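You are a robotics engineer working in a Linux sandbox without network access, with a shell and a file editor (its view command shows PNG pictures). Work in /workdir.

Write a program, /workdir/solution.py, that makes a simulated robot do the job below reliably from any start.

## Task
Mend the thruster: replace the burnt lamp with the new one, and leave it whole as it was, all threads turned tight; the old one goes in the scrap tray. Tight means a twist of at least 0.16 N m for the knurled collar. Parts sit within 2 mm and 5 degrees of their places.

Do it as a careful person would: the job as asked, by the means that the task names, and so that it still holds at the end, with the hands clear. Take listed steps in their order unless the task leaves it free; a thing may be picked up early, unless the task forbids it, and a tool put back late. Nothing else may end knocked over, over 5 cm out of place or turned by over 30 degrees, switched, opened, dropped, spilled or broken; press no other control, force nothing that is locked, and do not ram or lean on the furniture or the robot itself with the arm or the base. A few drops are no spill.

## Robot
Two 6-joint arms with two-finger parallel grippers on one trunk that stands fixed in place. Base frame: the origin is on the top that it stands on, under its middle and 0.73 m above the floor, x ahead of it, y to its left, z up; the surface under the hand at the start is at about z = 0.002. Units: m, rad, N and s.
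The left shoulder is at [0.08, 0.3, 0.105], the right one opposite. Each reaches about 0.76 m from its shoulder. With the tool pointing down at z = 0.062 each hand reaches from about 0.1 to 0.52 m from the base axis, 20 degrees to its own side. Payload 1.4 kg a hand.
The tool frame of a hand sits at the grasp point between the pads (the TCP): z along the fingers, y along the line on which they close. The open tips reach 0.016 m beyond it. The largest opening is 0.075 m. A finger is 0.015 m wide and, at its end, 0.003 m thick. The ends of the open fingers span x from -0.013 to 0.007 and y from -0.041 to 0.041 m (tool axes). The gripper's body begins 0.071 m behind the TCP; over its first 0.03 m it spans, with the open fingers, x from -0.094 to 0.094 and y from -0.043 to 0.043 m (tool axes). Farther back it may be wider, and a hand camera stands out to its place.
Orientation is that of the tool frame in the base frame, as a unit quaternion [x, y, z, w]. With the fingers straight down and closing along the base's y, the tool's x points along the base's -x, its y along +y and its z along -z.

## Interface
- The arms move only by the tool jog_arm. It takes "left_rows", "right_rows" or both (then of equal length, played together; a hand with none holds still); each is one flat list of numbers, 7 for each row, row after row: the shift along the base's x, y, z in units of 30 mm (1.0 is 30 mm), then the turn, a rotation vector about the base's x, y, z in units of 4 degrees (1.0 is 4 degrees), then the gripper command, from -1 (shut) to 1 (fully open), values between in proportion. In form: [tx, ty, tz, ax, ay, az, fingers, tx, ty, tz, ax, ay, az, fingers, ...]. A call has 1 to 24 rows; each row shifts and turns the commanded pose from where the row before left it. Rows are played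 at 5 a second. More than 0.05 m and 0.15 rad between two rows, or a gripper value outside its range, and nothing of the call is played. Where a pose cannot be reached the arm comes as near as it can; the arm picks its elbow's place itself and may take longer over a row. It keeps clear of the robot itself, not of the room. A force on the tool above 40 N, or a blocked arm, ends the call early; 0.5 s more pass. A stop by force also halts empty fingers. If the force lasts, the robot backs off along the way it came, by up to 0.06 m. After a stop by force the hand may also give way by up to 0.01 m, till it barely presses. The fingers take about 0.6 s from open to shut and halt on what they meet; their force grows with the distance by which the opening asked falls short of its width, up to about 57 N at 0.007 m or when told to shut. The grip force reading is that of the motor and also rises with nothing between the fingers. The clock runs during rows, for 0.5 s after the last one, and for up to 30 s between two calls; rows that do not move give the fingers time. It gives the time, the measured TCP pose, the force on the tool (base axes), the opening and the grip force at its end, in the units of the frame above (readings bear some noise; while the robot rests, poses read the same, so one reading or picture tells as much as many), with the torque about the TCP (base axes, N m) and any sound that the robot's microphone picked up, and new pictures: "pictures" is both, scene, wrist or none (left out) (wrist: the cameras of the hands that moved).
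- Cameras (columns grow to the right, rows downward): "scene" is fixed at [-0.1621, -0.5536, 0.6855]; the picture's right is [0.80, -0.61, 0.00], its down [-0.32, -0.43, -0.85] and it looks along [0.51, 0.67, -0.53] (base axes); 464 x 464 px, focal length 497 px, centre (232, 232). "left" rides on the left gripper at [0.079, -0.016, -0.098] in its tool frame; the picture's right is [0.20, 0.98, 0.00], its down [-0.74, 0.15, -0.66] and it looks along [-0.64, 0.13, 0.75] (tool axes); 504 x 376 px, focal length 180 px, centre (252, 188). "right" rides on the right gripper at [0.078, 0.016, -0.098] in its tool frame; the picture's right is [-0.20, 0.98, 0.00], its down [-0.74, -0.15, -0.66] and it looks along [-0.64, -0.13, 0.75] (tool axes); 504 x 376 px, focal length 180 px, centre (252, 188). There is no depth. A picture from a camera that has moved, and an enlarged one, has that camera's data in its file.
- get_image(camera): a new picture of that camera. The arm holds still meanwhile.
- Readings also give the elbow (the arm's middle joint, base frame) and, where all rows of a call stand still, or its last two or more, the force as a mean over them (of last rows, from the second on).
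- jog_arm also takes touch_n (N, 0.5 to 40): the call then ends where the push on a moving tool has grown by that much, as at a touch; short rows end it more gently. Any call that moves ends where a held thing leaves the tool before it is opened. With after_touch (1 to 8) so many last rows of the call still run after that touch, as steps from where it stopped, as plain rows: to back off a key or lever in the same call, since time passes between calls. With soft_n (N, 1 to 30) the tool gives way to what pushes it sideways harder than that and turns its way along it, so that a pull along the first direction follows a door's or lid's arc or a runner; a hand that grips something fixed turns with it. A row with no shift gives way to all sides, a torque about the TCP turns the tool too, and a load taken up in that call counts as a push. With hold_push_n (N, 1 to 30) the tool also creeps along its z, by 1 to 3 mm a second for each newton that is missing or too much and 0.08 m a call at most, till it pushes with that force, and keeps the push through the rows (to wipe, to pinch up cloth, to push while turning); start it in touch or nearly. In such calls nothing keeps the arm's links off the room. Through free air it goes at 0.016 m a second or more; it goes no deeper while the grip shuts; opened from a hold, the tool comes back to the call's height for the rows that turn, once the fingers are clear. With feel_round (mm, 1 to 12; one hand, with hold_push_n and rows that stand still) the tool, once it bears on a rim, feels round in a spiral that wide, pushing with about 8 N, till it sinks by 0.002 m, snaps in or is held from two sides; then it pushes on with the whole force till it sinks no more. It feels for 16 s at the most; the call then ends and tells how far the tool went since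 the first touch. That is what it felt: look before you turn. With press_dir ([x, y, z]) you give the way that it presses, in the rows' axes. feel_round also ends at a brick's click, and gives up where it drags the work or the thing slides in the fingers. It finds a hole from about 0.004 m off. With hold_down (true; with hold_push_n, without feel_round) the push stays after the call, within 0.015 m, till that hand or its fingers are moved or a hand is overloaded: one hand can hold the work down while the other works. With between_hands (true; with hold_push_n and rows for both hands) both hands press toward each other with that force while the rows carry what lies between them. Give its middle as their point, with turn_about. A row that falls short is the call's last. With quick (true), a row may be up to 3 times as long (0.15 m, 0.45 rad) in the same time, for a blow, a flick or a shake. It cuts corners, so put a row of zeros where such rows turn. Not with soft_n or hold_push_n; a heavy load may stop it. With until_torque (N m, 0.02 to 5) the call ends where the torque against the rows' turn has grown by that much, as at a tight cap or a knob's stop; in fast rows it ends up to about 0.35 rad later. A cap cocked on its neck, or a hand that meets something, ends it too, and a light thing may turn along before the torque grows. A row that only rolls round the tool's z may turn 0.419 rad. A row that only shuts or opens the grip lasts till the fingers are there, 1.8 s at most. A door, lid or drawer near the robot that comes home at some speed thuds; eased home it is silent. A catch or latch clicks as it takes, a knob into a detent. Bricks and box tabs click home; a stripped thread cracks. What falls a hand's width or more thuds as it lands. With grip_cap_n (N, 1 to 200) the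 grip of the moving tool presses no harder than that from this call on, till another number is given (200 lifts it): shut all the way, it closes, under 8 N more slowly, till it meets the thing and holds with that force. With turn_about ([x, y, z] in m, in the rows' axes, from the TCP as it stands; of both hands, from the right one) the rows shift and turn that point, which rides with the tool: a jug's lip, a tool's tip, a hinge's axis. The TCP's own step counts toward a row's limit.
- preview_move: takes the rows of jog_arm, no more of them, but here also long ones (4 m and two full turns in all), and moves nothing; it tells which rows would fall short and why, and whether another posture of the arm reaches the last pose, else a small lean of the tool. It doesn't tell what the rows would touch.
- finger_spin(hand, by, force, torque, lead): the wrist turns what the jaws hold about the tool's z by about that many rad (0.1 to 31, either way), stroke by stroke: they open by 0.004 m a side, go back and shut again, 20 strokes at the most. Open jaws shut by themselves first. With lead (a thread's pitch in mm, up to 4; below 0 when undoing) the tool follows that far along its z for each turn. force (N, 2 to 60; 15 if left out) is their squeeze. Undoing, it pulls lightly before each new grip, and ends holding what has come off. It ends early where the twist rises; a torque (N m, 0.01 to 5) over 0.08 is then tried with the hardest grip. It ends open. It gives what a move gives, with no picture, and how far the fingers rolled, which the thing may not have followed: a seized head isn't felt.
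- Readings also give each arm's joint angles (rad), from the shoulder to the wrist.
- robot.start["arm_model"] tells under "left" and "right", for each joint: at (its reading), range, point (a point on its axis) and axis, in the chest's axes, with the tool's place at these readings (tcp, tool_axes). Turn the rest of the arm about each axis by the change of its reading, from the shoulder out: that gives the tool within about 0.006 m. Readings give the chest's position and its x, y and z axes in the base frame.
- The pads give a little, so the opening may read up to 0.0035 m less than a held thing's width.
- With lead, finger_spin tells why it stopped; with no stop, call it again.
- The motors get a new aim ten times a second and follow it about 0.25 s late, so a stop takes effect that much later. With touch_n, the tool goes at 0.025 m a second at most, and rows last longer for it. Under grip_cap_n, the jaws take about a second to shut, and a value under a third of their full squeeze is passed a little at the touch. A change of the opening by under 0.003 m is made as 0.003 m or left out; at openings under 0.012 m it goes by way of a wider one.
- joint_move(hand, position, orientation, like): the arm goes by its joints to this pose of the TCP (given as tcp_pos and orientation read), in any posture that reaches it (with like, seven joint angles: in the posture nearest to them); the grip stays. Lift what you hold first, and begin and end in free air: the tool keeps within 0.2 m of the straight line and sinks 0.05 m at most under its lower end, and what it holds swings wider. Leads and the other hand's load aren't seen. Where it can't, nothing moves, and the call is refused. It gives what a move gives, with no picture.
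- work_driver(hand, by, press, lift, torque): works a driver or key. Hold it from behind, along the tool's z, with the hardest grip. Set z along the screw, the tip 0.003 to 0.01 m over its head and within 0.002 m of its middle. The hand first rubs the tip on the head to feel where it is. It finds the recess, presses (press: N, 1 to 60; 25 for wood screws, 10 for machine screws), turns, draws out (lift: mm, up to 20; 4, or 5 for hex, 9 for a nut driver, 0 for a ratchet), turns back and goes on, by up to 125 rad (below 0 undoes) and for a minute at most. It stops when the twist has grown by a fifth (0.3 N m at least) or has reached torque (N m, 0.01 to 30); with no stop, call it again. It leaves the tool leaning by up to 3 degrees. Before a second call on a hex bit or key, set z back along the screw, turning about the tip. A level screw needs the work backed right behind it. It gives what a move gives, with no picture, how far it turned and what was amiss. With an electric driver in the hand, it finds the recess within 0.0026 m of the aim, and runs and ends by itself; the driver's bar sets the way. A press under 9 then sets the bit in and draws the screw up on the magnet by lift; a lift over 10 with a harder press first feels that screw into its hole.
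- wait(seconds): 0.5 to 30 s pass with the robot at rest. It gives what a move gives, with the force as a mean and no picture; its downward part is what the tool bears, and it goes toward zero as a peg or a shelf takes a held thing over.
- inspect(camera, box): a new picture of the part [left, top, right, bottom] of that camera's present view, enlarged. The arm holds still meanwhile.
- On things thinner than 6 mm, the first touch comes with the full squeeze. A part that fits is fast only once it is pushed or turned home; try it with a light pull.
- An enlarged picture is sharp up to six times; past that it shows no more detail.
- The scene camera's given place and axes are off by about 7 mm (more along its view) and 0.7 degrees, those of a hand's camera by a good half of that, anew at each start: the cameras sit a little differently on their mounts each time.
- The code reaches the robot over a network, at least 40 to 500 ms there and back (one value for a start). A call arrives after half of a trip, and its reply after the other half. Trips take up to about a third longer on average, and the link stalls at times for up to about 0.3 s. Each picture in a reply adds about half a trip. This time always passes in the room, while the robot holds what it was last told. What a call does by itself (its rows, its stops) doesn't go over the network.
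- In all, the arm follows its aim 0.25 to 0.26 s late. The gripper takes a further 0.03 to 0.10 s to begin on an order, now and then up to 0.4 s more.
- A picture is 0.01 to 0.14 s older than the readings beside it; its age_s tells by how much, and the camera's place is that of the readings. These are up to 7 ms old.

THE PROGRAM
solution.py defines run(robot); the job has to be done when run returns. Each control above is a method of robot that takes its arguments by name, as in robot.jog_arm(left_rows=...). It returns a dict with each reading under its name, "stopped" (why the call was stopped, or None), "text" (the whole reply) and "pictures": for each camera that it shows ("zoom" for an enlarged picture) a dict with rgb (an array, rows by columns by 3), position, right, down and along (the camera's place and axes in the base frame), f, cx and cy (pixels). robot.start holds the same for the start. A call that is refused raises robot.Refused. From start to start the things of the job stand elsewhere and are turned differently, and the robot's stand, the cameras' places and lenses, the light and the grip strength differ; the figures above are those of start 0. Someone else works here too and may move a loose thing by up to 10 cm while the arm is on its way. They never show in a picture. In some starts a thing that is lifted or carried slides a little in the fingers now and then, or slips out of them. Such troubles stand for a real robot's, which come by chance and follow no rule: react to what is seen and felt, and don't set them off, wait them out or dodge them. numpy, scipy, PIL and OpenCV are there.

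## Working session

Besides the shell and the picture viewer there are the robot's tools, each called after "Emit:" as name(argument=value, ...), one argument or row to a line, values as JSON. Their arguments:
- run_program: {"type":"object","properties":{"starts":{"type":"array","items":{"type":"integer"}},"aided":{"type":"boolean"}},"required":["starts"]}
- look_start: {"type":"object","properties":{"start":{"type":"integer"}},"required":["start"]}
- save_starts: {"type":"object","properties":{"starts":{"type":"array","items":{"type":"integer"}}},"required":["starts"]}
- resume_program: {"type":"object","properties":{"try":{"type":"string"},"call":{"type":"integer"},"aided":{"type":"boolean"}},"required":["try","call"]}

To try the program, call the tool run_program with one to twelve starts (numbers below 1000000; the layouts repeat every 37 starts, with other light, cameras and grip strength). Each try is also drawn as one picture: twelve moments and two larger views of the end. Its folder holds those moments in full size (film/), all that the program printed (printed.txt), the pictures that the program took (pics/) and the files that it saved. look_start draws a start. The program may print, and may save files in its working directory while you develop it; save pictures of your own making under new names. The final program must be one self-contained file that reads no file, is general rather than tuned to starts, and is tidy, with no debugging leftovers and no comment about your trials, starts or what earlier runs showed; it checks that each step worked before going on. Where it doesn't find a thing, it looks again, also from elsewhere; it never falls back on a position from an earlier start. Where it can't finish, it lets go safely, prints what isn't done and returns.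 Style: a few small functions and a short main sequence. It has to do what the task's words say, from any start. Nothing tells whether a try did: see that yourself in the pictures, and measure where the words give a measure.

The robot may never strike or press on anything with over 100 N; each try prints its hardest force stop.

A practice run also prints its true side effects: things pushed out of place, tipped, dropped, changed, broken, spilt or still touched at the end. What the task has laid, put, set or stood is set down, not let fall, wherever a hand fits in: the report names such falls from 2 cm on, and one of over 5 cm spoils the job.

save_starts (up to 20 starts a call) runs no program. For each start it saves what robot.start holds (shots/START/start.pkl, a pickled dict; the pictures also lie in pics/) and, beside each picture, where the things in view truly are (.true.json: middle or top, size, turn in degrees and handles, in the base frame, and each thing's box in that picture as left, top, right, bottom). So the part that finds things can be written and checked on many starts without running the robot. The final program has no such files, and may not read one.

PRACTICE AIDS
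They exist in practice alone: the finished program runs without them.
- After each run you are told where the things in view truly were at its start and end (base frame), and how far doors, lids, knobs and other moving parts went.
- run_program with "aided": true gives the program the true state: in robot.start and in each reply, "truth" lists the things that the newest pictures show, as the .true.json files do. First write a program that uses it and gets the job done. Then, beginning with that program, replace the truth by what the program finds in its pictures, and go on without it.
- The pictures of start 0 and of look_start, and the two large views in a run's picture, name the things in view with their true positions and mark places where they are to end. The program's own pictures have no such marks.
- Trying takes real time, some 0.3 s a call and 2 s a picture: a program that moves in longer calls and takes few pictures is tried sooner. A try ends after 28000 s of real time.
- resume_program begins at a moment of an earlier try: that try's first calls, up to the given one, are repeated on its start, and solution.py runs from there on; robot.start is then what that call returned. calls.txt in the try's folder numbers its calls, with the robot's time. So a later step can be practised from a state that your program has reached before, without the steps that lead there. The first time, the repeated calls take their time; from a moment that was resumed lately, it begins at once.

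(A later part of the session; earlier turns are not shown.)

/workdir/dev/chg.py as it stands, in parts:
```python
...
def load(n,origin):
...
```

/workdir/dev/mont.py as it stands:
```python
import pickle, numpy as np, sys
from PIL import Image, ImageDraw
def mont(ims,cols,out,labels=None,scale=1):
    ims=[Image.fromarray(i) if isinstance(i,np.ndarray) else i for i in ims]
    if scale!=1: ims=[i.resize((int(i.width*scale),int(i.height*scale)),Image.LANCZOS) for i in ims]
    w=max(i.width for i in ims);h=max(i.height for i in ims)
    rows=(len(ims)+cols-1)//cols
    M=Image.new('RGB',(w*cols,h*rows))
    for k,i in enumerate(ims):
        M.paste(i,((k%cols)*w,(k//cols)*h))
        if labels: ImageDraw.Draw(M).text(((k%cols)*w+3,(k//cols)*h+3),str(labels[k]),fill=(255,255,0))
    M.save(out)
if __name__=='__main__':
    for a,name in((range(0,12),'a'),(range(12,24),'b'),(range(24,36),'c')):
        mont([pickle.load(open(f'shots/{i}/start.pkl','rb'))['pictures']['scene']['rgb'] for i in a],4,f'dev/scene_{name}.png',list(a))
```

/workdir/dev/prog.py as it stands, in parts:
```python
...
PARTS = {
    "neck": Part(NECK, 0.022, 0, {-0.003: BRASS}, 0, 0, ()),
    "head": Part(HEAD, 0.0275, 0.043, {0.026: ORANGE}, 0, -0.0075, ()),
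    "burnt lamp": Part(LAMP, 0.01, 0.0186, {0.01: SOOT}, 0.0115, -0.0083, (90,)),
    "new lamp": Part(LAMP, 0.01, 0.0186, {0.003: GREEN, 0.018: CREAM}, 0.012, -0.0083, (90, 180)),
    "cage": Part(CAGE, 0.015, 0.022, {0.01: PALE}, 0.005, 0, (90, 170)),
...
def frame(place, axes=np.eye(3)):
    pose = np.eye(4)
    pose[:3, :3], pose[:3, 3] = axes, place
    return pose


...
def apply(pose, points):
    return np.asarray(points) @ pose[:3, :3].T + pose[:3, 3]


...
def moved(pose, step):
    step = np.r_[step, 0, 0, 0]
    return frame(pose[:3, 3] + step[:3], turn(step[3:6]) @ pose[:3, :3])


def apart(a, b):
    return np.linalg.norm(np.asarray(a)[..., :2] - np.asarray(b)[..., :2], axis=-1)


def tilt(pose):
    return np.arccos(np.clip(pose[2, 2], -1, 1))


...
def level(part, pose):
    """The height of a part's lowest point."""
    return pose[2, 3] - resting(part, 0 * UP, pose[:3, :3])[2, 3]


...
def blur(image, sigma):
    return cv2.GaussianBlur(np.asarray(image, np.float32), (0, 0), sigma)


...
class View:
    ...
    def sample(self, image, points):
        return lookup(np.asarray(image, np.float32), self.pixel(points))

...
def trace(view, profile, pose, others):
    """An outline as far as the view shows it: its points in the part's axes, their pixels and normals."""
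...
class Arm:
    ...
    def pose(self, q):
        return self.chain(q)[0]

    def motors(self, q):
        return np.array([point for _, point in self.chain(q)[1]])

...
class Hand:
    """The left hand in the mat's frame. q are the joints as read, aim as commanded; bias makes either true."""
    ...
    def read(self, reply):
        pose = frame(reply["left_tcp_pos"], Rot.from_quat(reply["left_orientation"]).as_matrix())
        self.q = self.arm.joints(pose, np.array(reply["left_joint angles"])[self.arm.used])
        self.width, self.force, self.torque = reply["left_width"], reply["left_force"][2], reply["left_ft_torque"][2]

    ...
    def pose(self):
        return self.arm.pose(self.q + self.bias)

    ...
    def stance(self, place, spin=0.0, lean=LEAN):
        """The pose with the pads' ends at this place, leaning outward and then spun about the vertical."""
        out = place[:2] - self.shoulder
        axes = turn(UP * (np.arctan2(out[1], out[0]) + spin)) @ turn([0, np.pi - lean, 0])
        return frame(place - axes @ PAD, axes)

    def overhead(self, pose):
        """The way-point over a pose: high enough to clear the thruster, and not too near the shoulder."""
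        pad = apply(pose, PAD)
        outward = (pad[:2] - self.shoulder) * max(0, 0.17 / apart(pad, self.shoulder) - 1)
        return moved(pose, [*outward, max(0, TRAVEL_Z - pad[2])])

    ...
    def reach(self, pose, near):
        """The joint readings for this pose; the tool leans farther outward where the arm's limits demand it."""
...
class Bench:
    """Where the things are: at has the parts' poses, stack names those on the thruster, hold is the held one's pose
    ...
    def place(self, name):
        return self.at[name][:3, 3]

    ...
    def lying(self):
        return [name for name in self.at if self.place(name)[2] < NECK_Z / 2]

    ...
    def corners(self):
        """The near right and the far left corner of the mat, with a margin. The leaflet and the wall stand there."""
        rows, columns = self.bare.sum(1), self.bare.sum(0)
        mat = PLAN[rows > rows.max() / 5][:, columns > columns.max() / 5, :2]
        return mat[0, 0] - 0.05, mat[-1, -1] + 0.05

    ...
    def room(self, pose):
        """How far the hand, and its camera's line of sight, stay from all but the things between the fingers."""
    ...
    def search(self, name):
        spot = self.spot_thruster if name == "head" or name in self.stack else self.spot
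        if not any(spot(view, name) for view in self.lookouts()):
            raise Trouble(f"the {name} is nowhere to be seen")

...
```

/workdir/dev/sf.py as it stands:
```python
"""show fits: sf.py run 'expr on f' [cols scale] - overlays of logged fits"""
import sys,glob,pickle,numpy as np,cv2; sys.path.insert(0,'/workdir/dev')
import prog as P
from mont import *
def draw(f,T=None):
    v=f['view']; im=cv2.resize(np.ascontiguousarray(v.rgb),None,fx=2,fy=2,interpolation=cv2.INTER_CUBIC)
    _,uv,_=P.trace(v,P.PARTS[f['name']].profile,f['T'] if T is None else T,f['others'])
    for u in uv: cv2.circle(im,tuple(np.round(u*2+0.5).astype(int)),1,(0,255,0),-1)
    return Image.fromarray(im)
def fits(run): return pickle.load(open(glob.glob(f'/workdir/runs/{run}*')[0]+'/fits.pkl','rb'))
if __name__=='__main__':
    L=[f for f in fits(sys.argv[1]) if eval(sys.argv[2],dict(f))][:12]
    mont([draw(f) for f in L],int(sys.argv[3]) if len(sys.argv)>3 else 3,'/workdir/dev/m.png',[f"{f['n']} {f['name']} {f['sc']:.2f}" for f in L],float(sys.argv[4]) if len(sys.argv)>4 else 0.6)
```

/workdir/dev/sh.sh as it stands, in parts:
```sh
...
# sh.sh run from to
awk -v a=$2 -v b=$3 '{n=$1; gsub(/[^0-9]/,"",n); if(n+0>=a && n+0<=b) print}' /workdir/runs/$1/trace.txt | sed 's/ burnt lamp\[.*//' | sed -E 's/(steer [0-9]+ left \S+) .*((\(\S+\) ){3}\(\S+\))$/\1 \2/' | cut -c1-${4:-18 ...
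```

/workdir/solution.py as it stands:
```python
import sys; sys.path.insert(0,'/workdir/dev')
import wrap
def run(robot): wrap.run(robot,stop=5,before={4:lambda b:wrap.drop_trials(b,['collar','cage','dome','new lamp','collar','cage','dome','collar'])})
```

```bash
cd /workdir; cp dev/prog_051.py solution.py; for d in runs/053_*; do echo == $d; grep TRIAL $d/trace.txt | cut -c1-170; done; echo; grep -E "STEP|searched|slip|!! jog" runs/053_start14/trace.txt | cut -c1-150
```

```text
== runs/053_start14
== runs/053_start20
[322] TRIAL 20 collar r81 [0.327, 0.128, 0.01] t0 -> ok calls 271+51 end tilt 0 body [0.395, 0.084] -101.0 0
[647] TRIAL 21 cage r133 [0.526, 0.059, 0.013] t166 -> ok calls 352+295 end tilt 0 body [0.395, 0.084] -101.0 0
[758] TRIAL 22 dome r277 [0.15, -0.046, 0.018] t99 -> FAIL the dome is nowhere to be seen calls 676+82 end tilt 99 body [0.395, 0.084] -101.0 0
[798] TRIAL 23 new lamp r40 [0.43, 0.103, 0.026] t0 -> FAIL the hand can't get at the new lamp calls 790+8 end tilt 0 body [0.395, 0.084] -101.0 0
[1098] TRIAL 24 collar r93 [0.304, 0.104, 0.01] t180 -> ok calls 828+270 end tilt 0 body [0.395, 0.084] -101.0 0
[1162] TRIAL 25 cage r143 [0.519, 0.012, 0.017] t90 -> FAIL the hand can't get at the cage calls 1129+33 end tilt 90 body [0.395, 0.084] -101.0 0
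[1284] TRIAL 27 collar r127 [0.521, 0.071, 0.01] t180 -> FAIL the collar is nowhere to be seen calls 1191+93 end tilt 180 body [0.395, 0.084] -101.0 0
== runs/053_start255
[578] TRIAL 20 collar r58 [0.224, 0.14, 0.019] t157 -> FAIL the hand can't get at the collar calls 286+292 end tilt 157 body [0.281, 0.149] -70.0 0
[718] TRIAL 21 cage r118 [0.164, 0.164, 0.013] t166 -> ok calls 610+108 end tilt 0 body [0.281, 0.149] -70.0 0
[1248] TRIAL 22 dome r155 [0.432, 0.112, 0.02] t126 -> FAIL the dome keeps getting away calls 762+486 end tilt 126 body [0.281, 0.149] -70.0 0
[1376] TRIAL 23 new lamp r49 [0.288, 0.197, 0.026] t0 -> ok calls 1276+100 end tilt 0 body [0.281, 0.149] -70.0 0
[1459] TRIAL 25 cage r76 [0.351, 0.178, 0.013] t0 -> ok calls 1405+54 end tilt 0 body [0.281, 0.149] -70.0 0
== runs/053_start27
[342] TRIAL 20 collar r164 [0.268, -0.009, 0.01] t0 -> ok calls 294+48 end tilt 0 body [0.37, 0.119] -89.0 0
[425] TRIAL 21 cage r80 [0.435, 0.165, 0.013] t0 -> ok calls 373+52 end tilt 0 body [0.37, 0.119] -89.0 0
[765] TRIAL 22 dome r119 [0.252, 0.136, 0.019] t156 -> FAIL the hand can't get at the dome calls 455+310 end tilt 133 body [0.37, 0.119] -89.0 0
[894] TRIAL 23 new lamp r46 [0.392, 0.159, 0.026] t0 -> ok calls 794+100 end tilt 0 body [0.37, 0.119] -89.0 0
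[1118] TRIAL 24 collar r94 [0.276, 0.125, 0.01] t180 -> ok calls 930+188 end tilt 0 body [0.37, 0.119] -89.0 0
[1239] TRIAL 25 cage r69 [0.302, 0.106, 0.013] t166 -> FAIL something is in the way of the cage calls 1148+91 end tilt 180 body [0.37, 0.119] -89.0 0
[1370] TRIAL 27 collar r73 [0.435, 0.085, 0.018] t161 -> FAIL the collar is nowhere to be seen calls 1270+100 end tilt 161 body [0.37, 0.119] -89.0 0
== runs/053_start3
[379] TRIAL 20 collar r73 [0.421, 0.11, 0.019] t21 -> FAIL the collar is nowhere to be seen calls 284+95 end tilt 21 body [0.428, 0.183] -88.0 0
[618] TRIAL 21 cage r104 [0.336, 0.134, 0.013] t166 -> ok calls 407+211 end tilt 0 body [0.428, 0.183] -88.0 0
[1098] TRIAL 22 dome r94 [0.349, 0.132, 0.02] t125 -> FAIL the dome is nowhere to be seen calls 651+447 end tilt 177 body [0.428, 0.183] -88.0 0
[1186] TRIAL 23 new lamp r77 [0.368, 0.134, 0.012] t0 -> ok calls 1127+59 end tilt 0 body [0.428, 0.183] -88.0 0
[1364] TRIAL 25 cage r67 [0.37, 0.216, 0.017] t90 -> ok calls 1216+148 end tilt 0 body [0.428, 0.183] -88.0 0
== runs/053_start8
[294] TRIAL 20 collar r64 [0.36, 0.189, 0.019] t21 -> FAIL the hand can't get at the collar calls 289+5 end tilt 21 body [0.302, 0.161] -89.0 0
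[410] TRIAL 21 cage r182 [0.46, 0.071, 0.013] t166 -> ok calls 323+87 end tilt 0 body [0.302, 0.161] -89.0 0
[469] TRIAL 22 dome r54 [0.303, 0.107, 0.034] t0 -> FAIL the dome is stuck calls 440+29 end tilt 0 body [0.302, 0.159] -87.0 0
[562] TRIAL 23 new lamp r72 [0.361, 0.118, 0.012] t0 -> ok calls 505+57 end tilt 0 body [0.302, 0.159] -87.0 0
[738] TRIAL 25 cage r51 [0.314, 0.209, 0.027] t0 -> ok calls 596+142 end tilt 0 body [0.302, 0.159] -87.0 0

[0] STEP 0 find the thruster, the new lamp and the scrap tray real 0s thruster body[0.332, 0.11, 0.058]y-82t0
[20] STEP 1 take the collar off real 20s thruster body[0.332, 0.11, 0.058]y-82t0
[162] STEP 2 take the dome off real 167s thruster body[0.332, 0.11, 0.058]y-81t0
[209] STEP 3 take the cage off real 208s thruster body[0.332, 0.11, 0.058]y-81t0
[233]   !! searched cage [298.3 193.5 114. ] 0 
[256]   !! searched cage [299.7 192.9 114. ] 0 
[279]   !! searched cage [297.9 193.1 114. ] 0 
[302]   !! searched cage [298.5 193.6 114. ] 0 
[325]   !! searched cage [299.  192.7 114. ] 0 
[348]   !! searched cage [298.8 193.6 114. ] 0 
[439]   !! searched cage [298.8 193.6 114. ] 0 
```

```bash
cd /workdir; awk '/STEP 3/{f=1} f{print; if(++n>22) exit}' runs/053_start14/trace.txt | cut -c1-150; python dev/sf.py 053_start14 'name=="cage" and n<240' 3 0.45
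```

```text
[209] STEP 3 take the cage off real 208s thruster body[0.332, 0.11, 0.058]y-81t0
[215]    fit cage [311.8 107.  114. ] d[-10.2  -0.3   0. ]  sc0.20 
[219]    look True [-4.2 -5.5 -1.3] [-0.5 -0.5 -0.2] bias [2.8 0.1 0.4 2.8 2.3 0. ]
[220]    fit cage [289.5 130.5 114. ] d[11.5 -7.5  0. ]  sc0.17 
[221]    fit cage [264.2 187.1 114. ] d[  2.2 -12.9   0. ]  sc0.15 
[222]    fit cage [394.2 164.4 114. ] d[8.2 0.4 0. ]  sc0.13 
[223]    fit cage [242.2 167.7 114. ] d[ 2.2 13.7  0. ]  sc0.13 
[227]    fit cage [257.9 182.7 114. ] d[-0.1 -5.3  0. ]  sc0.13 
[228]    fit cage [224.2 367.3 114. ] d[ 8.2 -6.7  0. ]  sc0.08 
[229]    fit cage [244.  155.3 114. ] d[ 4.  13.3  0. ]  sc0.12 
[232]    look True [ 4.4  2.1 -1.3] [ 0.8  0.2 -0.1] bias [ 1.4  1.6 -0.4  2.9  2.6 -1.3]
[233]    fit cage [298.3 193.5 114. ] d[ 4.3 -4.5  0. ]  sc0.57 
[233]   !! searched cage [298.3 193.5 114. ] 0 
[238]    fit cage [310.1 207.3 114. ] d[11.8 13.9  0. ]  sc0.12 
[243]    fit cage [281.7 148.7 114. ] d[ 3.7 12.7  0. ]  sc0.19 
[244]    fit cage [261.  192.4 114. ] d[-1.  -7.6  0. ]  sc0.15 
[245]    fit cage [391.7 163.9 114. ] d[ 3.7 -4.1  0. ]  sc0.15 
[246]    fit cage [243.2 168.  114. ] d[ 1.2 14.   0. ]  sc0.15 
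[250]    fit cage [258.  182.5 114. ] d[-0.  -5.5  0. ]  sc0.15 
[251]    fit cage [225.1 366.9 114. ] d[ 9.1 -7.1  0. ]  sc0.06 
[252]    fit cage [244.2 155.2 114. ] d[ 4.2 13.2  0. ]  sc0.16 
[255]    look True [ 4.4  1.8 -1.1] [ 0.8  0.1 -0.2] bias [ 1.6  1.6 -0.5  3.   2.6 -1.3]
[256]    fit cage [299.7 192.9 114. ] d[ 3.7 -5.1  0. ]  sc0.55 
```

View /workdir/dev/m.png

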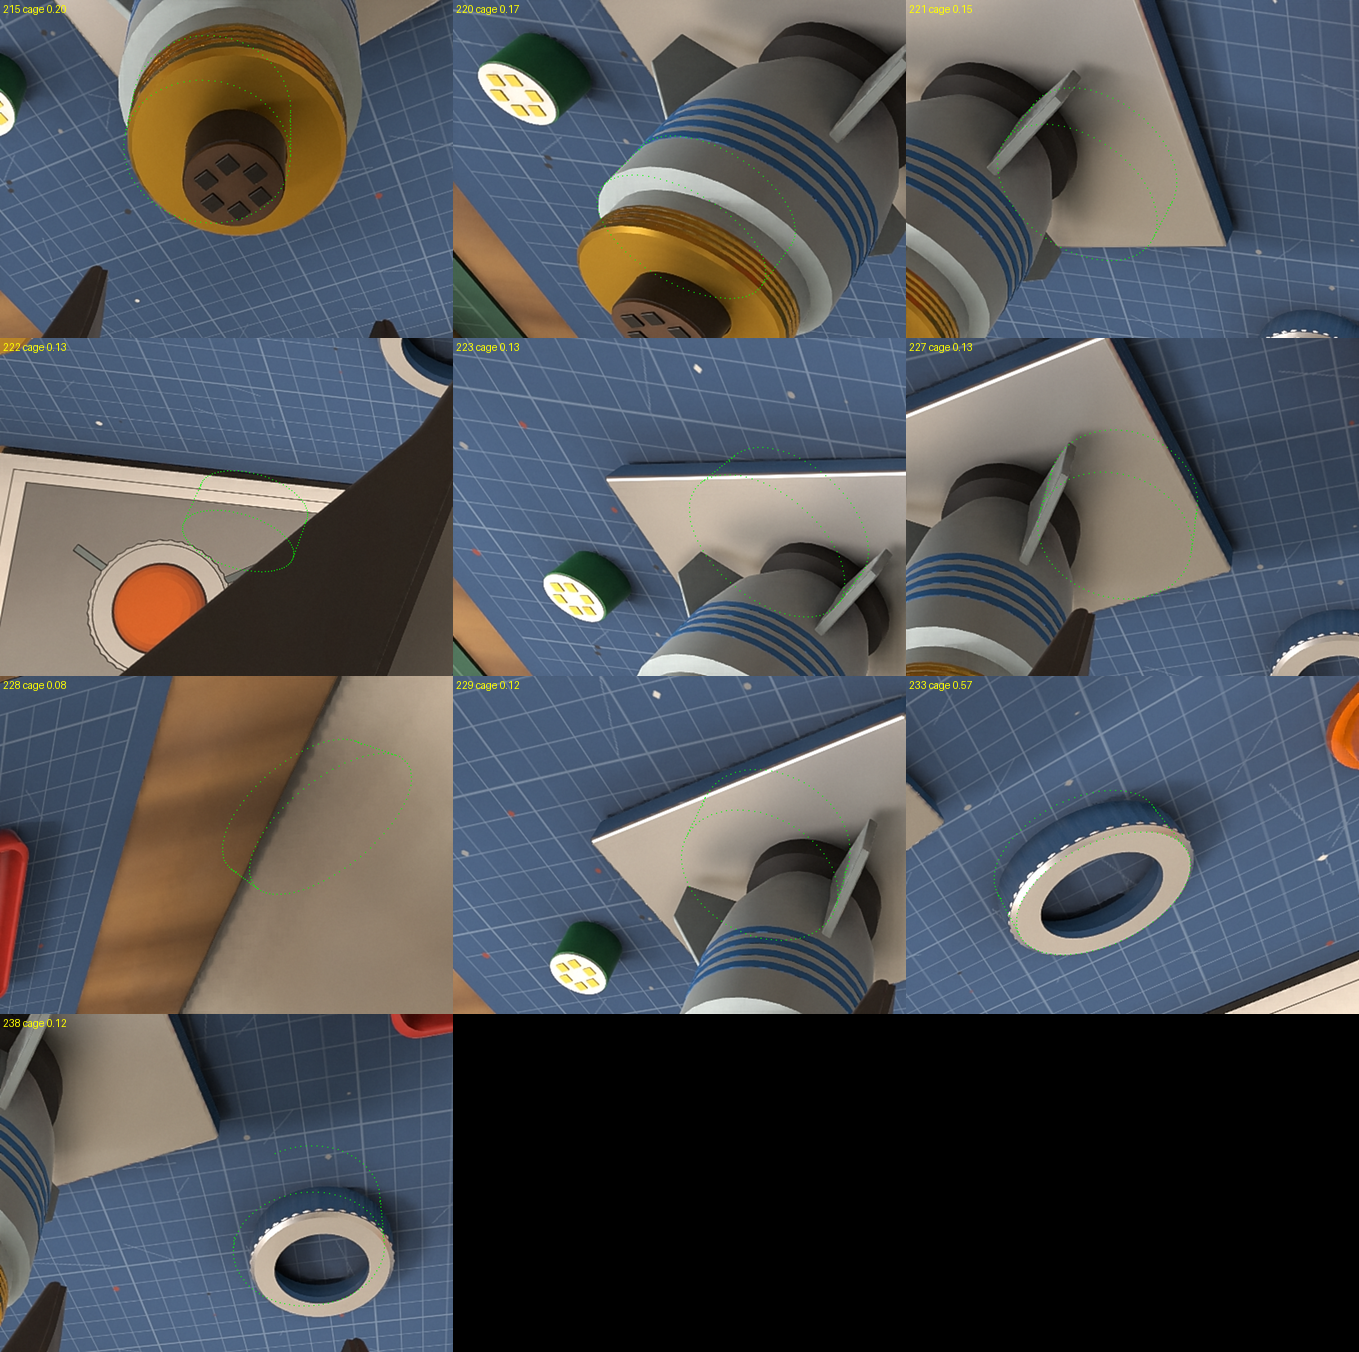

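```bash
cd /workdir; awk '/STEP 2/{f=1} /STEP 3/{f=0} f{print}' runs/053_start14/trace.txt | cut -c1-260; python - <<'E'
import sys,pickle; sys.path.insert(0,'dev')
import prog
L=pickle.load(open('runs/053_start14/fits.pkl','rb'))
last=None
for f in L:
    t=[(t['name'],t['centre'],t['tilt']) for t in f['truth'] or [] if 'cage' in t['name']]
    if t and t!=last: print(f['n'],t); last=t
E
python dev/sf.py 053_start14 'name=="dome"' 4 0.33
```

```text
[162] STEP 2 take the dome off real 167s thruster body[0.332, 0.11, 0.058]y-81t0
[168]    fit dome [321.2 106.6 114. ] d[-0.8 -0.8  0. ]  sc0.83 
[171]    fit dome [321.2 106.5 114. ] d[-0. -0.  0.]  sc0.81 
[174]    fit dome [321.2 106.5 114. ] d[-0. -0.  0.]  sc0.75 
[178]   shut_on dome w0.0344 T0.01 thruster dome[0.331, 0.11, 0.132]y-53t0
[188]    steer 10 left -0.9 (-0.5,-0.2,-29.4|1) (-0.8,-0.1,-25.8|0) (0.6,0.8,-18.1|1) (-0.7,0.0,-13.2|-1) (0.6,0.5,-8.0|-0) (-0.0,-0.3,-5.7|-2) (1.1,0.9,-2.1|0) (0.2,-0.5,-0.9|-1) (-0.4,0.1,-0.1|-1) (-0.7,0.1,0.9|-1)
[189]    fit dome [321.  106.9 150.4] d[0.6 0.3 0.6] tilt0@42 sc0.75 hold[ 1.7  0.2 25. ][-15.    0.6]
[189]    spin 0 at [420. 290.   2.] ease 25.0
[193]    look True [-3.5 -4.1  2.4] [-0.7 -0.3 -0.2] bias [ 1.8  0.3  0.   3.2  2.  -0.9]
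[193]    spin 0 at [420. 290.   2.] ease 25.0
[193]    set_down [420. 290.   2.] 0 None
[196]    fit dome [423.  290.9  24.4] d[-0.1  0.1  0.1] tilt0@-170 sc0.74 hold[ 1.9  0.3 24.8][-15.1   0.1]
[205]    steer 9 left 1.8 (2.3,1.0,20.4|0) (1.2,0.7,16.0|1) (-0.4,-0.2,11.7|0) (-0.7,0.3,7.0|-0) (0.4,-0.9,2.3|0) (0.4,-0.1,1.8|0) (0.5,-0.8,1.9|4) (0.2,0.3,1.8|2) (0.3,0.1,1.8|4)
[206]   let_go dome w0.0475 T0.04 thruster dome[0.43, 0.294, 0.02]y-19t0
[209]    fit dome [420.5 290.8   2. ] d[0.5 0.8 0. ]  sc0.89 
189 [('vane cage', [0.331, 0.11, 0.152], 0)]
196 [('vane cage', [0.433, 0.294, 0.026], 1)]
```

View /workdir/dev/m.png

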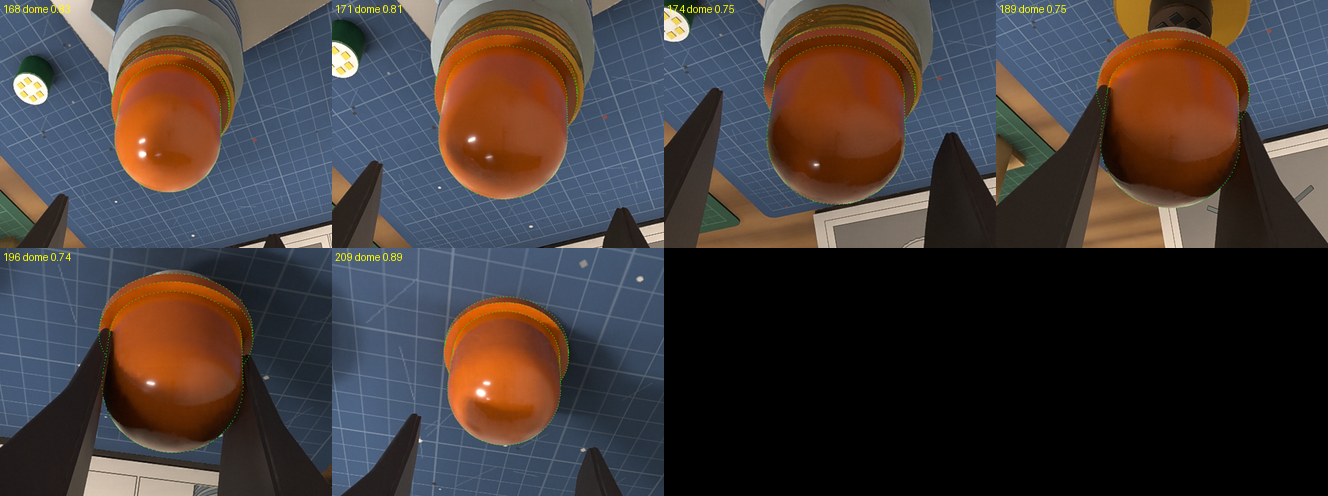

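```bash
cd /workdir; python - <<'E'
import glob,re,numpy as np
rows=[]
for d in sorted(glob.glob('runs/04[1-9]*')+glob.glob('runs/05[013]*')):
    try: t=open(d+'/trace.txt').read()
    except: continue
    m=re.search(r'STEP 2.*?shut_on dome w(\S+).*?steer (\d+) left \S+ (.*?)\n.*?fit dome .*?hold\[(.*?)\]\[(.*?)\]',t,re.S)
    if not m: continue
    pts=np.array([[float(x) for x in re.split('[,|]',p)] for p in re.findall(r'\((.*?)\)',m[3])])
    low=pts[pts[:,2]<-15]
    rows.append((d[5:],float(m[1]),np.hypot(low[:,0],low[:,1]).max() if len(low) else 0,pts[:,3].min(),*map(float,m[4].split()),*map(float,m[5].split())))
w=np.array([r[1:] for r in rows]); print(len(rows)); np.set_printoptions(precision=4,suppress=True,linewidth=200)
print(np.percentile(w,[0,10,50,90,100],axis=0)); print([r for r in rows if '053_start14' in r[0]])
E
python - <<'E'
import json,glob
for f in ['shots/0/pics/000_scene.true.json']:
    pass
import pickle,sys; sys.path.insert(0,'/workdir/dev'); import prog
L=pickle.load(open('/workdir/runs/053_start14/fits.pkl','rb'))
for f in L:
    if f['n'] in (189,196): print([t for t in f['truth'] if 'cage' in t['name'] or 'dome' in t['name']])
E
cd /workdir; python dev/sf.py 053_start3 'name=="cage" and sc>0.45' 4 0.33
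```

```text
57
[[  0.0341   0.3606  -3.       0.7      0.2     23.3    -16.      -0.6   ]
 [  0.0343   0.5932  -2.       1.36     0.4     24.16   -15.5     -0.1   ]
 [  0.0346   0.8944  -2.       2.       0.4     25.1    -15.2      0.3   ]
 [  0.035    1.4063  -1.       3.34     0.5     26.44   -14.8      0.6   ]
 [  0.0351   1.9416  -1.       3.7      0.6     27.7    -14.3      0.9   ]]
[('053_start14', 0.0344, np.float64(1.0), np.float64(-2.0), 1.7, 0.2, 25.0, -15.0, 0.6)]
[{'name': 'vane cage', 'centre': [0.331, 0.11, 0.152], 'size': [0.03, 0.03, 0.022], 'yaw': -46.0, 'tilt': 0, 'foot_top_z': [0.141, 0.163]}, {'name': 'thruster dome', 'centre': [0.331, 0.11, 0.168], 'size': [0.042, 0.042, 0.035], 'yaw': -54.0, 'tilt': 0, 'foot_top_z': [0.15, 0.185]}]
[{'name': 'vane cage', 'centre': [0.433, 0.294, 0.026], 'size': [0.03, 0.03, 0.022], 'yaw': -11.0, 'tilt': 1, 'foot_top_z': [0.015, 0.037]}, {'name': 'thruster dome', 'centre': [0.433, 0.294, 0.042], 'size': [0.042, 0.042, 0.035], 'yaw': -19.0, 'tilt': 0, 'foot_top_z': [0.024, 0.059]}]
```

View /workdir/dev/m.png

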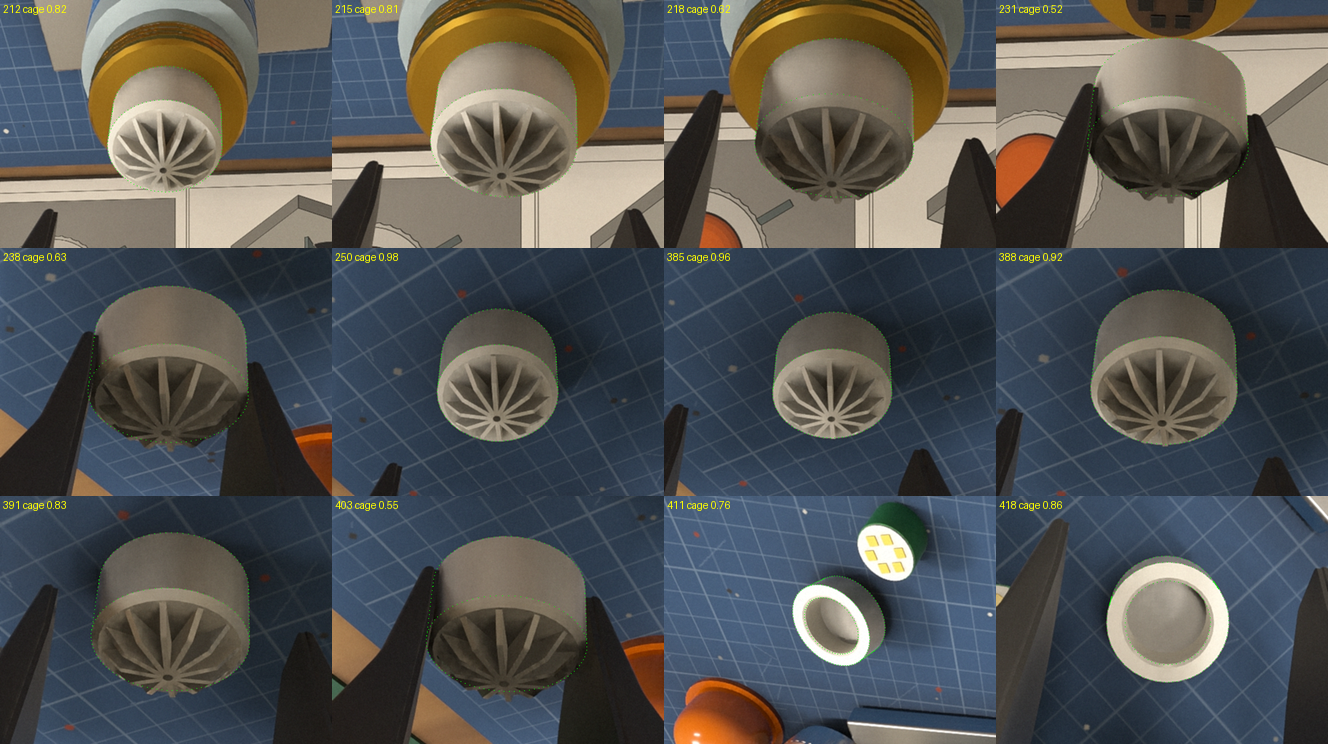

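```bash
cd /workdir; cat > dev/off.py <<'E'
import sys,pickle,re,numpy as np; sys.path.insert(0,'/workdir/dev')
import prog as P
np.set_printoptions(precision=1,suppress=True,linewidth=200)
def load(run,k):
    d=pickle.load(open(f'/workdir/runs/{run}/states.pkl','rb'))[k]
    h=P.Hand.__new__(P.Hand); h.__dict__.update(d['hand']); b=P.Bench(h); b.__dict__.update(d['bench']); return b
def fits(run): return pickle.load(open(f'/workdir/runs/{run}/fits.pkl','rb'))
def terms(b,pose):
    hand=b.hand
    if P.apply(pose,P.HULL)[:,2].min()<0.009: return 'low'
    if not all(map(hand.can_reach,(pose,P.moved(pose,P.UP*.035)))): return 'reach'
    low,high=(hand.arm.motors(hand.reach(s,hand.arm.home)) for s in (pose,hand.overhead(pose)))
    return np.array([b.room(pose),b.corners()[1][1]-P.ELBOW-max(low[2,1],high[2,1]),max(P.apart(low[4],b.place('neck'))-.1,3*(low[4,2]-.175))])*1e3
if __name__=='__main__':
  for run,k,name,n in(('053_start8',20,'collar',294),('053_start255',20,'collar',578),('053_start20',23,'new lamp',798),('053_start20',25,'cage',1162),('053_start27',22,'dome',765)):
    b=load(run,k); f=max([f for f in fits(run) if f['name']==name and n-3<=f['n']<=n],key=lambda f:f['sc']); b.at[name]=T=f['T']; axis=T[:3,2]
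    print(run,name,T[:3,3]*1e3,'tilt',round(np.degrees(P.tilt(T))),'@',round(np.degrees(np.arctan2(axis[1],axis[0]))),'sc',round(f['sc'],2),'neck',b.place('neck')*1e3,'corners',np.array(b.corners()).ravel()*1e3,{o:(b.place(o)[:2]*1e3).round().tolist() for o in b.lying()})
    part=P.PARTS[name]; mid=T[:3,3]+axis*min(part.profile[:,1].max()/2,.012); mid[2]=max(mid[2],P.level(part,T)+.012); res=[]
    for s in range(-180,181,10):
        for l in range(-40,41,10):
            g=b.hand.stance(mid,np.radians(s),np.radians(l))@P.frame([.012*max(-np.radians(l),0),0,.005]); t=terms(b,g)
            if not isinstance(t,str): res.append((round(t.min()),s,l,round(abs(axis@g[:3,1]),2),t.round().tolist()))
    print('  square',sorted([r for r in res if r[3]<.1])[::-1][:3]); print('  any',sorted(res)[::-1][:3])
E
python dev/off.py; for r in 27:455:765 3:651:1098; do IFS=: read s a b <<<$r; echo == $s; awk -v a=$a -v b=$b '{n=substr($1,2)+0} n>=a&&n<=b&&/searched|grasp across|set_down|let_go|shut_on/' runs/053_start$s/trace.txt | sed 's/thruster //g' | cut -c1-120 | head -24; done
```

```text
053_start8 collar [357.4 186.1  12.1] tilt 21 @ 1 sc 0.8 neck [302.3 159.5 114. ] corners [162. -56. 584. 476.] {'cage': [260.0, 40.0], 'dome': [421.0, 371.0], 'new lamp': [493.0, 243.0], 'collar': [357.0, 186.0]}
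  square [(-13, 20, -10, np.float64(0.01), [-13.0, 129.0, 71.0]), (-14, 20, 10, np.float64(0.01), [-14.0, 131.0, 95.0]), (-15, 20, 0, np.float64(0.01), [-15.0, 131.0, 58.0])]
  any [(-2, 80, -40, np.float64(0.31), [-2.0, 98.0, 125.0]), (-4, -90, 40, np.float64(0.34), [-4.0, 108.0, 61.0]), (-8, 70, 0, np.float64(0.27), [-8.0, 119.0, 59.0])]
053_start255 collar [319.8 137.9  27.5] tilt 18 @ -47 sc 0.6 neck [290.9 156.2 114. ] corners [ 72.   2. 498. 528.] {'cage': [380.0, 351.0], 'dome': [389.0, 251.0], 'new lamp': [153.0, 109.0], 'collar': [320.0, 138.0]}
  square [(-13, -30, 30, np.float64(0.08), [-13.0, 144.0, 157.0]), (-14, -30, 20, np.float64(0.08), [-14.0, 164.0, 163.0]), (-17, -20, 30, np.float64(0.03), [-17.0, 140.0, 162.0])]
  any [(-7, 40, 10, np.float64(0.25), [-7.0, 187.0, 148.0]), (-8, 40, 30, np.float64(0.25), [-8.0, 148.0, 151.0]), (-8, 40, -10, np.float64(0.25), [-8.0, 185.0, 75.0])]
053_start20 new lamp [441.7  99.5  15.7] tilt 1 @ 132 sc 0.81 neck [404.8  81.  114. ] corners [ 172. -108.  596.  428.] {'collar': [310.0, 9.0], 'cage': [281.0, 141.0], 'new lamp': [442.0, 99.0]}
  square [(-10, -100, -40, np.float64(0.02), [-10.0, 158.0, 20.0]), (-11, -100, -20, np.float64(0.02), [-11.0, 129.0, 8.0]), (-12, 100, -20, np.float64(0.02), [-12.0, 81.0, 44.0])]
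  any [(-10, -100, -40, np.float64(0.02), [-10.0, 158.0, 20.0]), (-11, -100, -20, np.float64(0.02), [-11.0, 129.0, 8.0]), (-12, 100, -20, np.float64(0.02), [-12.0, 81.0, 44.0])]
053_start20 cage [538.5   2.6  16.6] tilt 91 @ 143 sc 0.82 neck [404.8  81.  114. ] corners [ 172. -108.  596.  428.] {'new lamp': [442.0, 99.0], 'collar': [310.0, 10.0], 'cage': [539.0, 3.0]}
  square [(-35, -10, 40, np.float64(0.08), [-35.0, 129.0, 75.0]), (-36, 0, 40, np.float64(0.09), [-36.0, 134.0, 76.0])]
  any [(-27, -30, 40, np.float64(0.42), [-27.0, 119.0, 67.0]), (-30, 10, 40, np.float64(0.26), [-30.0, 137.0, 75.0]), (-34, 30, 40, np.float64(0.58), [-34.0, 138.0, 67.0])]
053_start27 dome [404.1 114.4  43. ] tilt 155 @ -22 sc 0.52 neck [370.4 116.5 114. ] corners [ 162. -106.  586.  428.] {'new lamp': [480.0, 57.0], 'collar': [271.0, 50.0], 'cage': [420.0, 321.0], 'dome': [404.0, 114.0]}
  square [(-19, 0, 20, np.float64(0.05), [-19.0, 104.0, 154.0]), (-21, 0, 0, np.float64(0.05), [-21.0, 125.0, 99.0]), (-22, 0, 10, np.float64(0.05), [-22.0, 122.0, 135.0])]
  any [(-7, 60, 0, np.float64(0.34), [-7.0, 106.0, 99.0]), (-7, -120, 0, np.float64(0.34), [-7.0, 103.0, 100.0]), (-8, 60, 20, np.float64(0.34), [-8.0, 118.0, 133.0])]
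== 27
[459]   !! searched dome [245.3 132.9  35.6] 156 dome[0.252, 0.136, 0.019]y-99t156
[460]    grasp across [249.6 133.2  38.4] z [ 0.6  0.2 -0.8] ease 25.0 dome[0.252, 0.136, 0.019]y-99t156
[475]   shut_on dome w0.0409 T0.0 dome[0.252, 0.136, 0.019]y-99t156
[490]    set_down [260. 150.   2.] 80 -40
[504]   let_go dome w0.054 T0.01 dome[0.261, 0.153, 0.019]y106t156
[508]    grasp across [262.5 150.6  37.8] z [ 0.6  0.3 -0.8] ease 25.0 dome[0.261, 0.153, 0.019]y106t156
[530]   shut_on dome w0.0407 T-0.01 dome[0.261, 0.153, 0.019]y106t156
[546]    set_down [290. 180.   2.] 60 40
[560]   let_go dome w0.0536 T0.0 dome[0.313, 0.199, 0.019]y-89t156
[568]   !! searched dome [307.9 190.8  34.9] 156 dome[0.313, 0.198, 0.019]y-90t156
[569]    grasp across [312.3 194.2  37.8] z [-0.4 -0.5 -0.8] ease 19.4 dome[0.313, 0.198, 0.019]y-90t156
[587]   shut_on dome w0.0399 T-0.11 dome[0.314, 0.197, 0.019]y-89t155
[604]    set_down [290. 180.   2.] 60 40
[617]   let_go dome w0.0528 T-0.02 dome[0.336, 0.196, 0.02]y-84t133
[686]   !! searched dome [363.  117.3 117.1] 28 dome[0.336, 0.196, 0.02]y-84t133
[764]   !! searched dome [404.1 114.4  43. ] 155 dome[0.336, 0.196, 0.02]y-84t133
== 3
[697]   !! searched dome [337.5 129.7  34.4] 150 dome[0.349, 0.132, 0.02]y-41t125
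[698]    grasp across [339.  131.5  34.4] z [ 0.3  0.2 -0.9] ease 13.2 dome[0.349, 0.132, 0.02]y-41t125
[714]   shut_on dome w0.0394 T-0.01 dome[0.35, 0.133, 0.02]y-46t126
[727]    set_down [290.  70.   2.] 60 -30
[741]   let_go dome w0.0524 T0.03 dome[0.292, 0.055, 0.02]y-60t180
[745]    grasp across [293.8  69.1  34.9] z [-0.1 -0.3 -0.9] ease 25.0 dome[0.292, 0.055, 0.02]y-60t180
[765]   shut_on dome w0.04 T0.03 dome[0.293, 0.055, 0.02]y-60t178
[779]    set_down [380.  80.   2.] -20 0.0
[793]   let_go dome w0.053 T0.0 dome[0.382, 0.074, 0.019]y-7t156
[797]    grasp across [381.   81.6  35.1] z [ 0.3 -0.2 -0.9] ease 25.0 dome[0.382, 0.074, 0.019]y-7t156
[818]   shut_on dome w0.0412 T0.01 dome[0.383, 0.074, 0.019]y-8t156
[832]    set_down [310.  70.   2.] 40 20
[846]   let_go dome w0.0542 T0.02 dome[0.309, 0.061, 0.019]y26t156
[850]    grasp across [305.1  69.8  32.8] z [ 0.6 -0.1 -0.8] ease 25.0 dome[0.31, 0.062, 0.019]y25t156
[863]   shut_on dome w0.0409 T0.03 dome[0.31, 0.062, 0.019]y25t156
[879]    set_down [350. 230.   2.] -80 -40
[895]   let_go dome w0.0539 T0.0 dome[0.358, 0.256, 0.019]y-42t156
[904]   !! searched dome [364.5 262.9  36.1] 156 dome[0.358, 0.256, 0.019]y-42t156
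[905]    grasp across [352.6 263.1  33.5] z [ 0.6  0.  -0.8] ease 21.2 dome[0.358, 0.256, 0.019]y-42t156
[919]   shut_on dome w0.0403 T-0.03 dome[0.358, 0.257, 0.019]y-44t156
[935]    set_down [350. 230.   2.] -80 -40
[950]   let_go dome w0.0533 T0.03 dome[0.356, 0.264, 0.019]y-134t156
[959]   !! searched dome [355.6 278.1  36.5] 156 dome[0.355, 0.264, 0.019]y-135t156
[960]    grasp across [354.7 273.3  38.2] z [ 0.1  0.5 -0.9] ease 10.7 dome[0.355, 0.264, 0.019]y-135t156
```

```bash
cd /workdir; awk '{n=substr($1,2)+0} n>=1195&&n<=1240&&!/look/' runs/053_start27/trace.txt | sed 's/thruster //g' | cut -c1-230 | tail -12; echo; python - <<'E'
import sys; sys.path.insert(0,'dev')
from off import *
for run,name,a,b,p in(('053_start20','collar',1191,1284,(.531,.068)),('053_start3','collar',284,379,(.421,.11)),('053_start27','collar',1270,1370,(.435,.083)),('053_start20','dome',676,758,(.16,-.049))):
    L=[f for f in fits(run) if f['name']==name and a<=f['n']<=b and len(f['guesses'])==1]
    near=[f for f in L if P.apart(f['guess'][:3,3],p)<.035]
    print(run,name,len(L),[(f['n'],round(P.apart(f['guess'][:3,3],p)*1e3),round(max(g['sc'] for g in fits(run) if g['n']==f['n']),2)) for f in near[:6]])
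E
python dev/sf.py 053_start20 'name=="collar" and 1191<n<1284 and len(guesses)>1 and abs(guess[0,3]-.531)<.04 and abs(guess[1,3]-.068)<.04' 4 0.33
```

```text
[1207]    fit cage [259.  138.8  10.2] d[ 0.  -0.1 -0.1] tilt14@58 sc0.96 
[1210]    fit cage [258.9 138.8  10.2] d[-0.1 -0.   0. ] tilt14@58 sc0.95 
[1213]   shut_on cage w0.0289 T0.02 vane cage[0.259, 0.142, 0.013]y-137t166
[1222]    steer 9 left -0.6 (-1.1,1.8,-32.4|-1) (0.5,-0.8,-26.9|-0) (0.2,0.9,-22.0|-1) (0.1,0.9,-16.9|-2) (0.3,0.0,-11.7|-0) (-1.2,0.5,-7.2|-0) (0.4,-0.2,-2.8|0) (0.1,0.2,-1.7|-1) (0.2,0.1,0.6|-1)
[1223]    fit cage [258.6 138.2  45.7] d[-0.5 -0.7 -0.1] tilt13@98 sc0.71 hold[-0.3  0.5 20.2][-1.7 -0.4]
[1223]    spin 0 at [420. 320.   2.] ease 25.0
[1227]    spin 0 at [420. 320.   2.] ease 25.0
[1227]    set_down [420. 320.   2.] 0 None
[1230]    fit cage [420.7 319.4  24. ] d[-0.  -0.  -0.1] tilt1@172 sc0.82 hold[-0.3  0.4 20.3][-1.7 -0.3]
[1237]    steer 7 left 9.4 (1.3,-1.2,20.0|-1) (1.6,0.9,17.1|1) (0.2,0.2,12.2|0) (0.4,0.5,9.5|4) (0.4,0.2,9.6|2) (0.4,-0.7,9.4|7) (0.5,0.3,9.4|6)
[1239] TRIAL 25 cage r69 [0.302, 0.106, 0.013] t166 -> FAIL something is in the way of the cage calls 1148+91 end tilt 180 body [0.37, 0.119] -89.0 0
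[1239]    spin 0 at [280.1  40.3   2. ] ease 25.0

053_start20 collar 53 [(1279, 23, np.float64(0.18))]
053_start3 collar 54 [(289, 15, np.float64(0.2)), (311, 9, np.float64(0.21))]
053_start27 collar 60 [(1295, 29, np.float64(0.44)), (1303, 9, np.float64(0.32)), (1313, 7, np.float64(0.22)), (1321, 3, np.float64(0.33)), (1328, 9, np.float64(0.24)), (1336, 22, np.float64(0.23))]
053_start20 dome 42 [(686, 4, np.float64(0.31)), (687, 8, np.float64(0.27)), (693, 5, np.float64(0.34)), (694, 8, np.float64(0.35)), (724, 5, np.float64(0.29)), (725, 5, np.float64(0.27))]
```

View /workdir/dev/m.png

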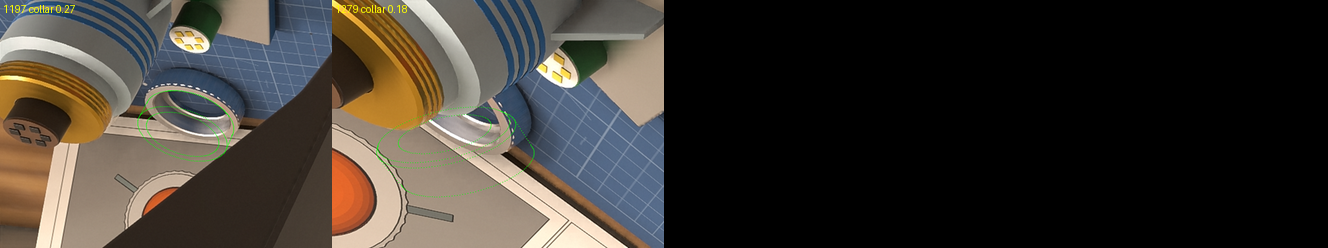

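```bash
cd /workdir; python - <<'E'
import sys,glob; sys.path.insert(0,'dev')
from off import *
res={True:[],False:[]}
for d in sorted(glob.glob('runs/04[689]*')+glob.glob('runs/053*')):
    try: L=fits(d[5:])
    except Exception as e: continue
    for f in L:
        if f['name']!='cage' or f['sc']<.5: continue
        t=[t for t in f['truth'] or [] if t['name']=='vane cage']
        T=f['T']; v=f['view']
        if not t or P.apart(t[0]['centre'],T[:3,3])>.03 or abs(t[0]['centre'][2]-T[2,3])>.025: continue
        tt=t[0]['tilt']; ends=P.apply(T,[[0,0,0],[0,0,.014]]); near=np.linalg.norm(ends-v.pose[:3,3],axis=1).argmin()
        a=np.linspace(0,2*np.pi,96,endpoint=False); ring=np.c_[.0075*np.cos(a),.0075*np.sin(a),0*a+.014*near]
        g=v.sample(np.log(P.blur(v.rgb,1).sum(-1)),P.apply(T,ring)[None])[0]; tex=np.median(abs(g-np.roll(g,3)))
        if tt<35: res[True].append(tex)
        elif tt>150: res[False].append(tex)
        else: print('lying',d[5:],f['n'],tt,round(np.degrees(P.tilt(T))),near,round(tex,3),round(f['sc'],2))
np.set_printoptions(precision=3)
for k in res: print(k,len(res[k]),np.percentile(res[k],[0,1,10,50,90,100]))
E
```

```text
lying 053_start20 489 124 124 0 0.022 0.56
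lying 053_start20 550 90 89 0 0.072 0.79
lying 053_start20 557 90 90 1 0.183 0.91
lying 053_start20 560 90 90 1 0.175 0.92
lying 053_start20 563 90 90 1 0.206 0.89
lying 053_start20 576 90 90 1 0.405 0.8
lying 053_start20 1161 90 91 1 0.252 0.82
lying 053_start3 452 113 111 0 0.043 0.57
lying 053_start3 514 90 90 0 0.053 0.53
lying 053_start3 521 90 90 1 0.174 0.86
lying 053_start3 524 90 90 1 0.169 0.85
lying 053_start3 527 90 90 1 0.226 0.8
lying 053_start3 543 90 90 1 0.41 0.81
lying 053_start3 1220 90 6 1 0.012 0.5
lying 053_start3 1220 90 89 0 0.044 0.65
lying 053_start3 1226 90 89 0 0.036 0.61
lying 053_start3 1229 90 92 0 0.034 0.6
lying 053_start3 1232 90 91 0 0.032 0.57
lying 053_start3 1245 90 90 0 0.044 0.59
lying 053_start3 1252 90 90 0 0.041 0.6
lying 053_start3 1263 90 90 0 0.023 0.7
lying 053_start3 1271 90 91 1 0.186 0.79
lying 053_start3 1274 90 90 1 0.14 0.68
lying 053_start3 1277 90 90 1 0.099 0.7
lying 053_start3 1294 90 90 1 0.115 0.75
lying 053_start3 1305 40 40 1 0.099 0.74
True 517 [0.073 0.09  0.118 0.173 0.308 0.449]
False 39 [0.012 0.012 0.014 0.02  0.037 0.052]
```

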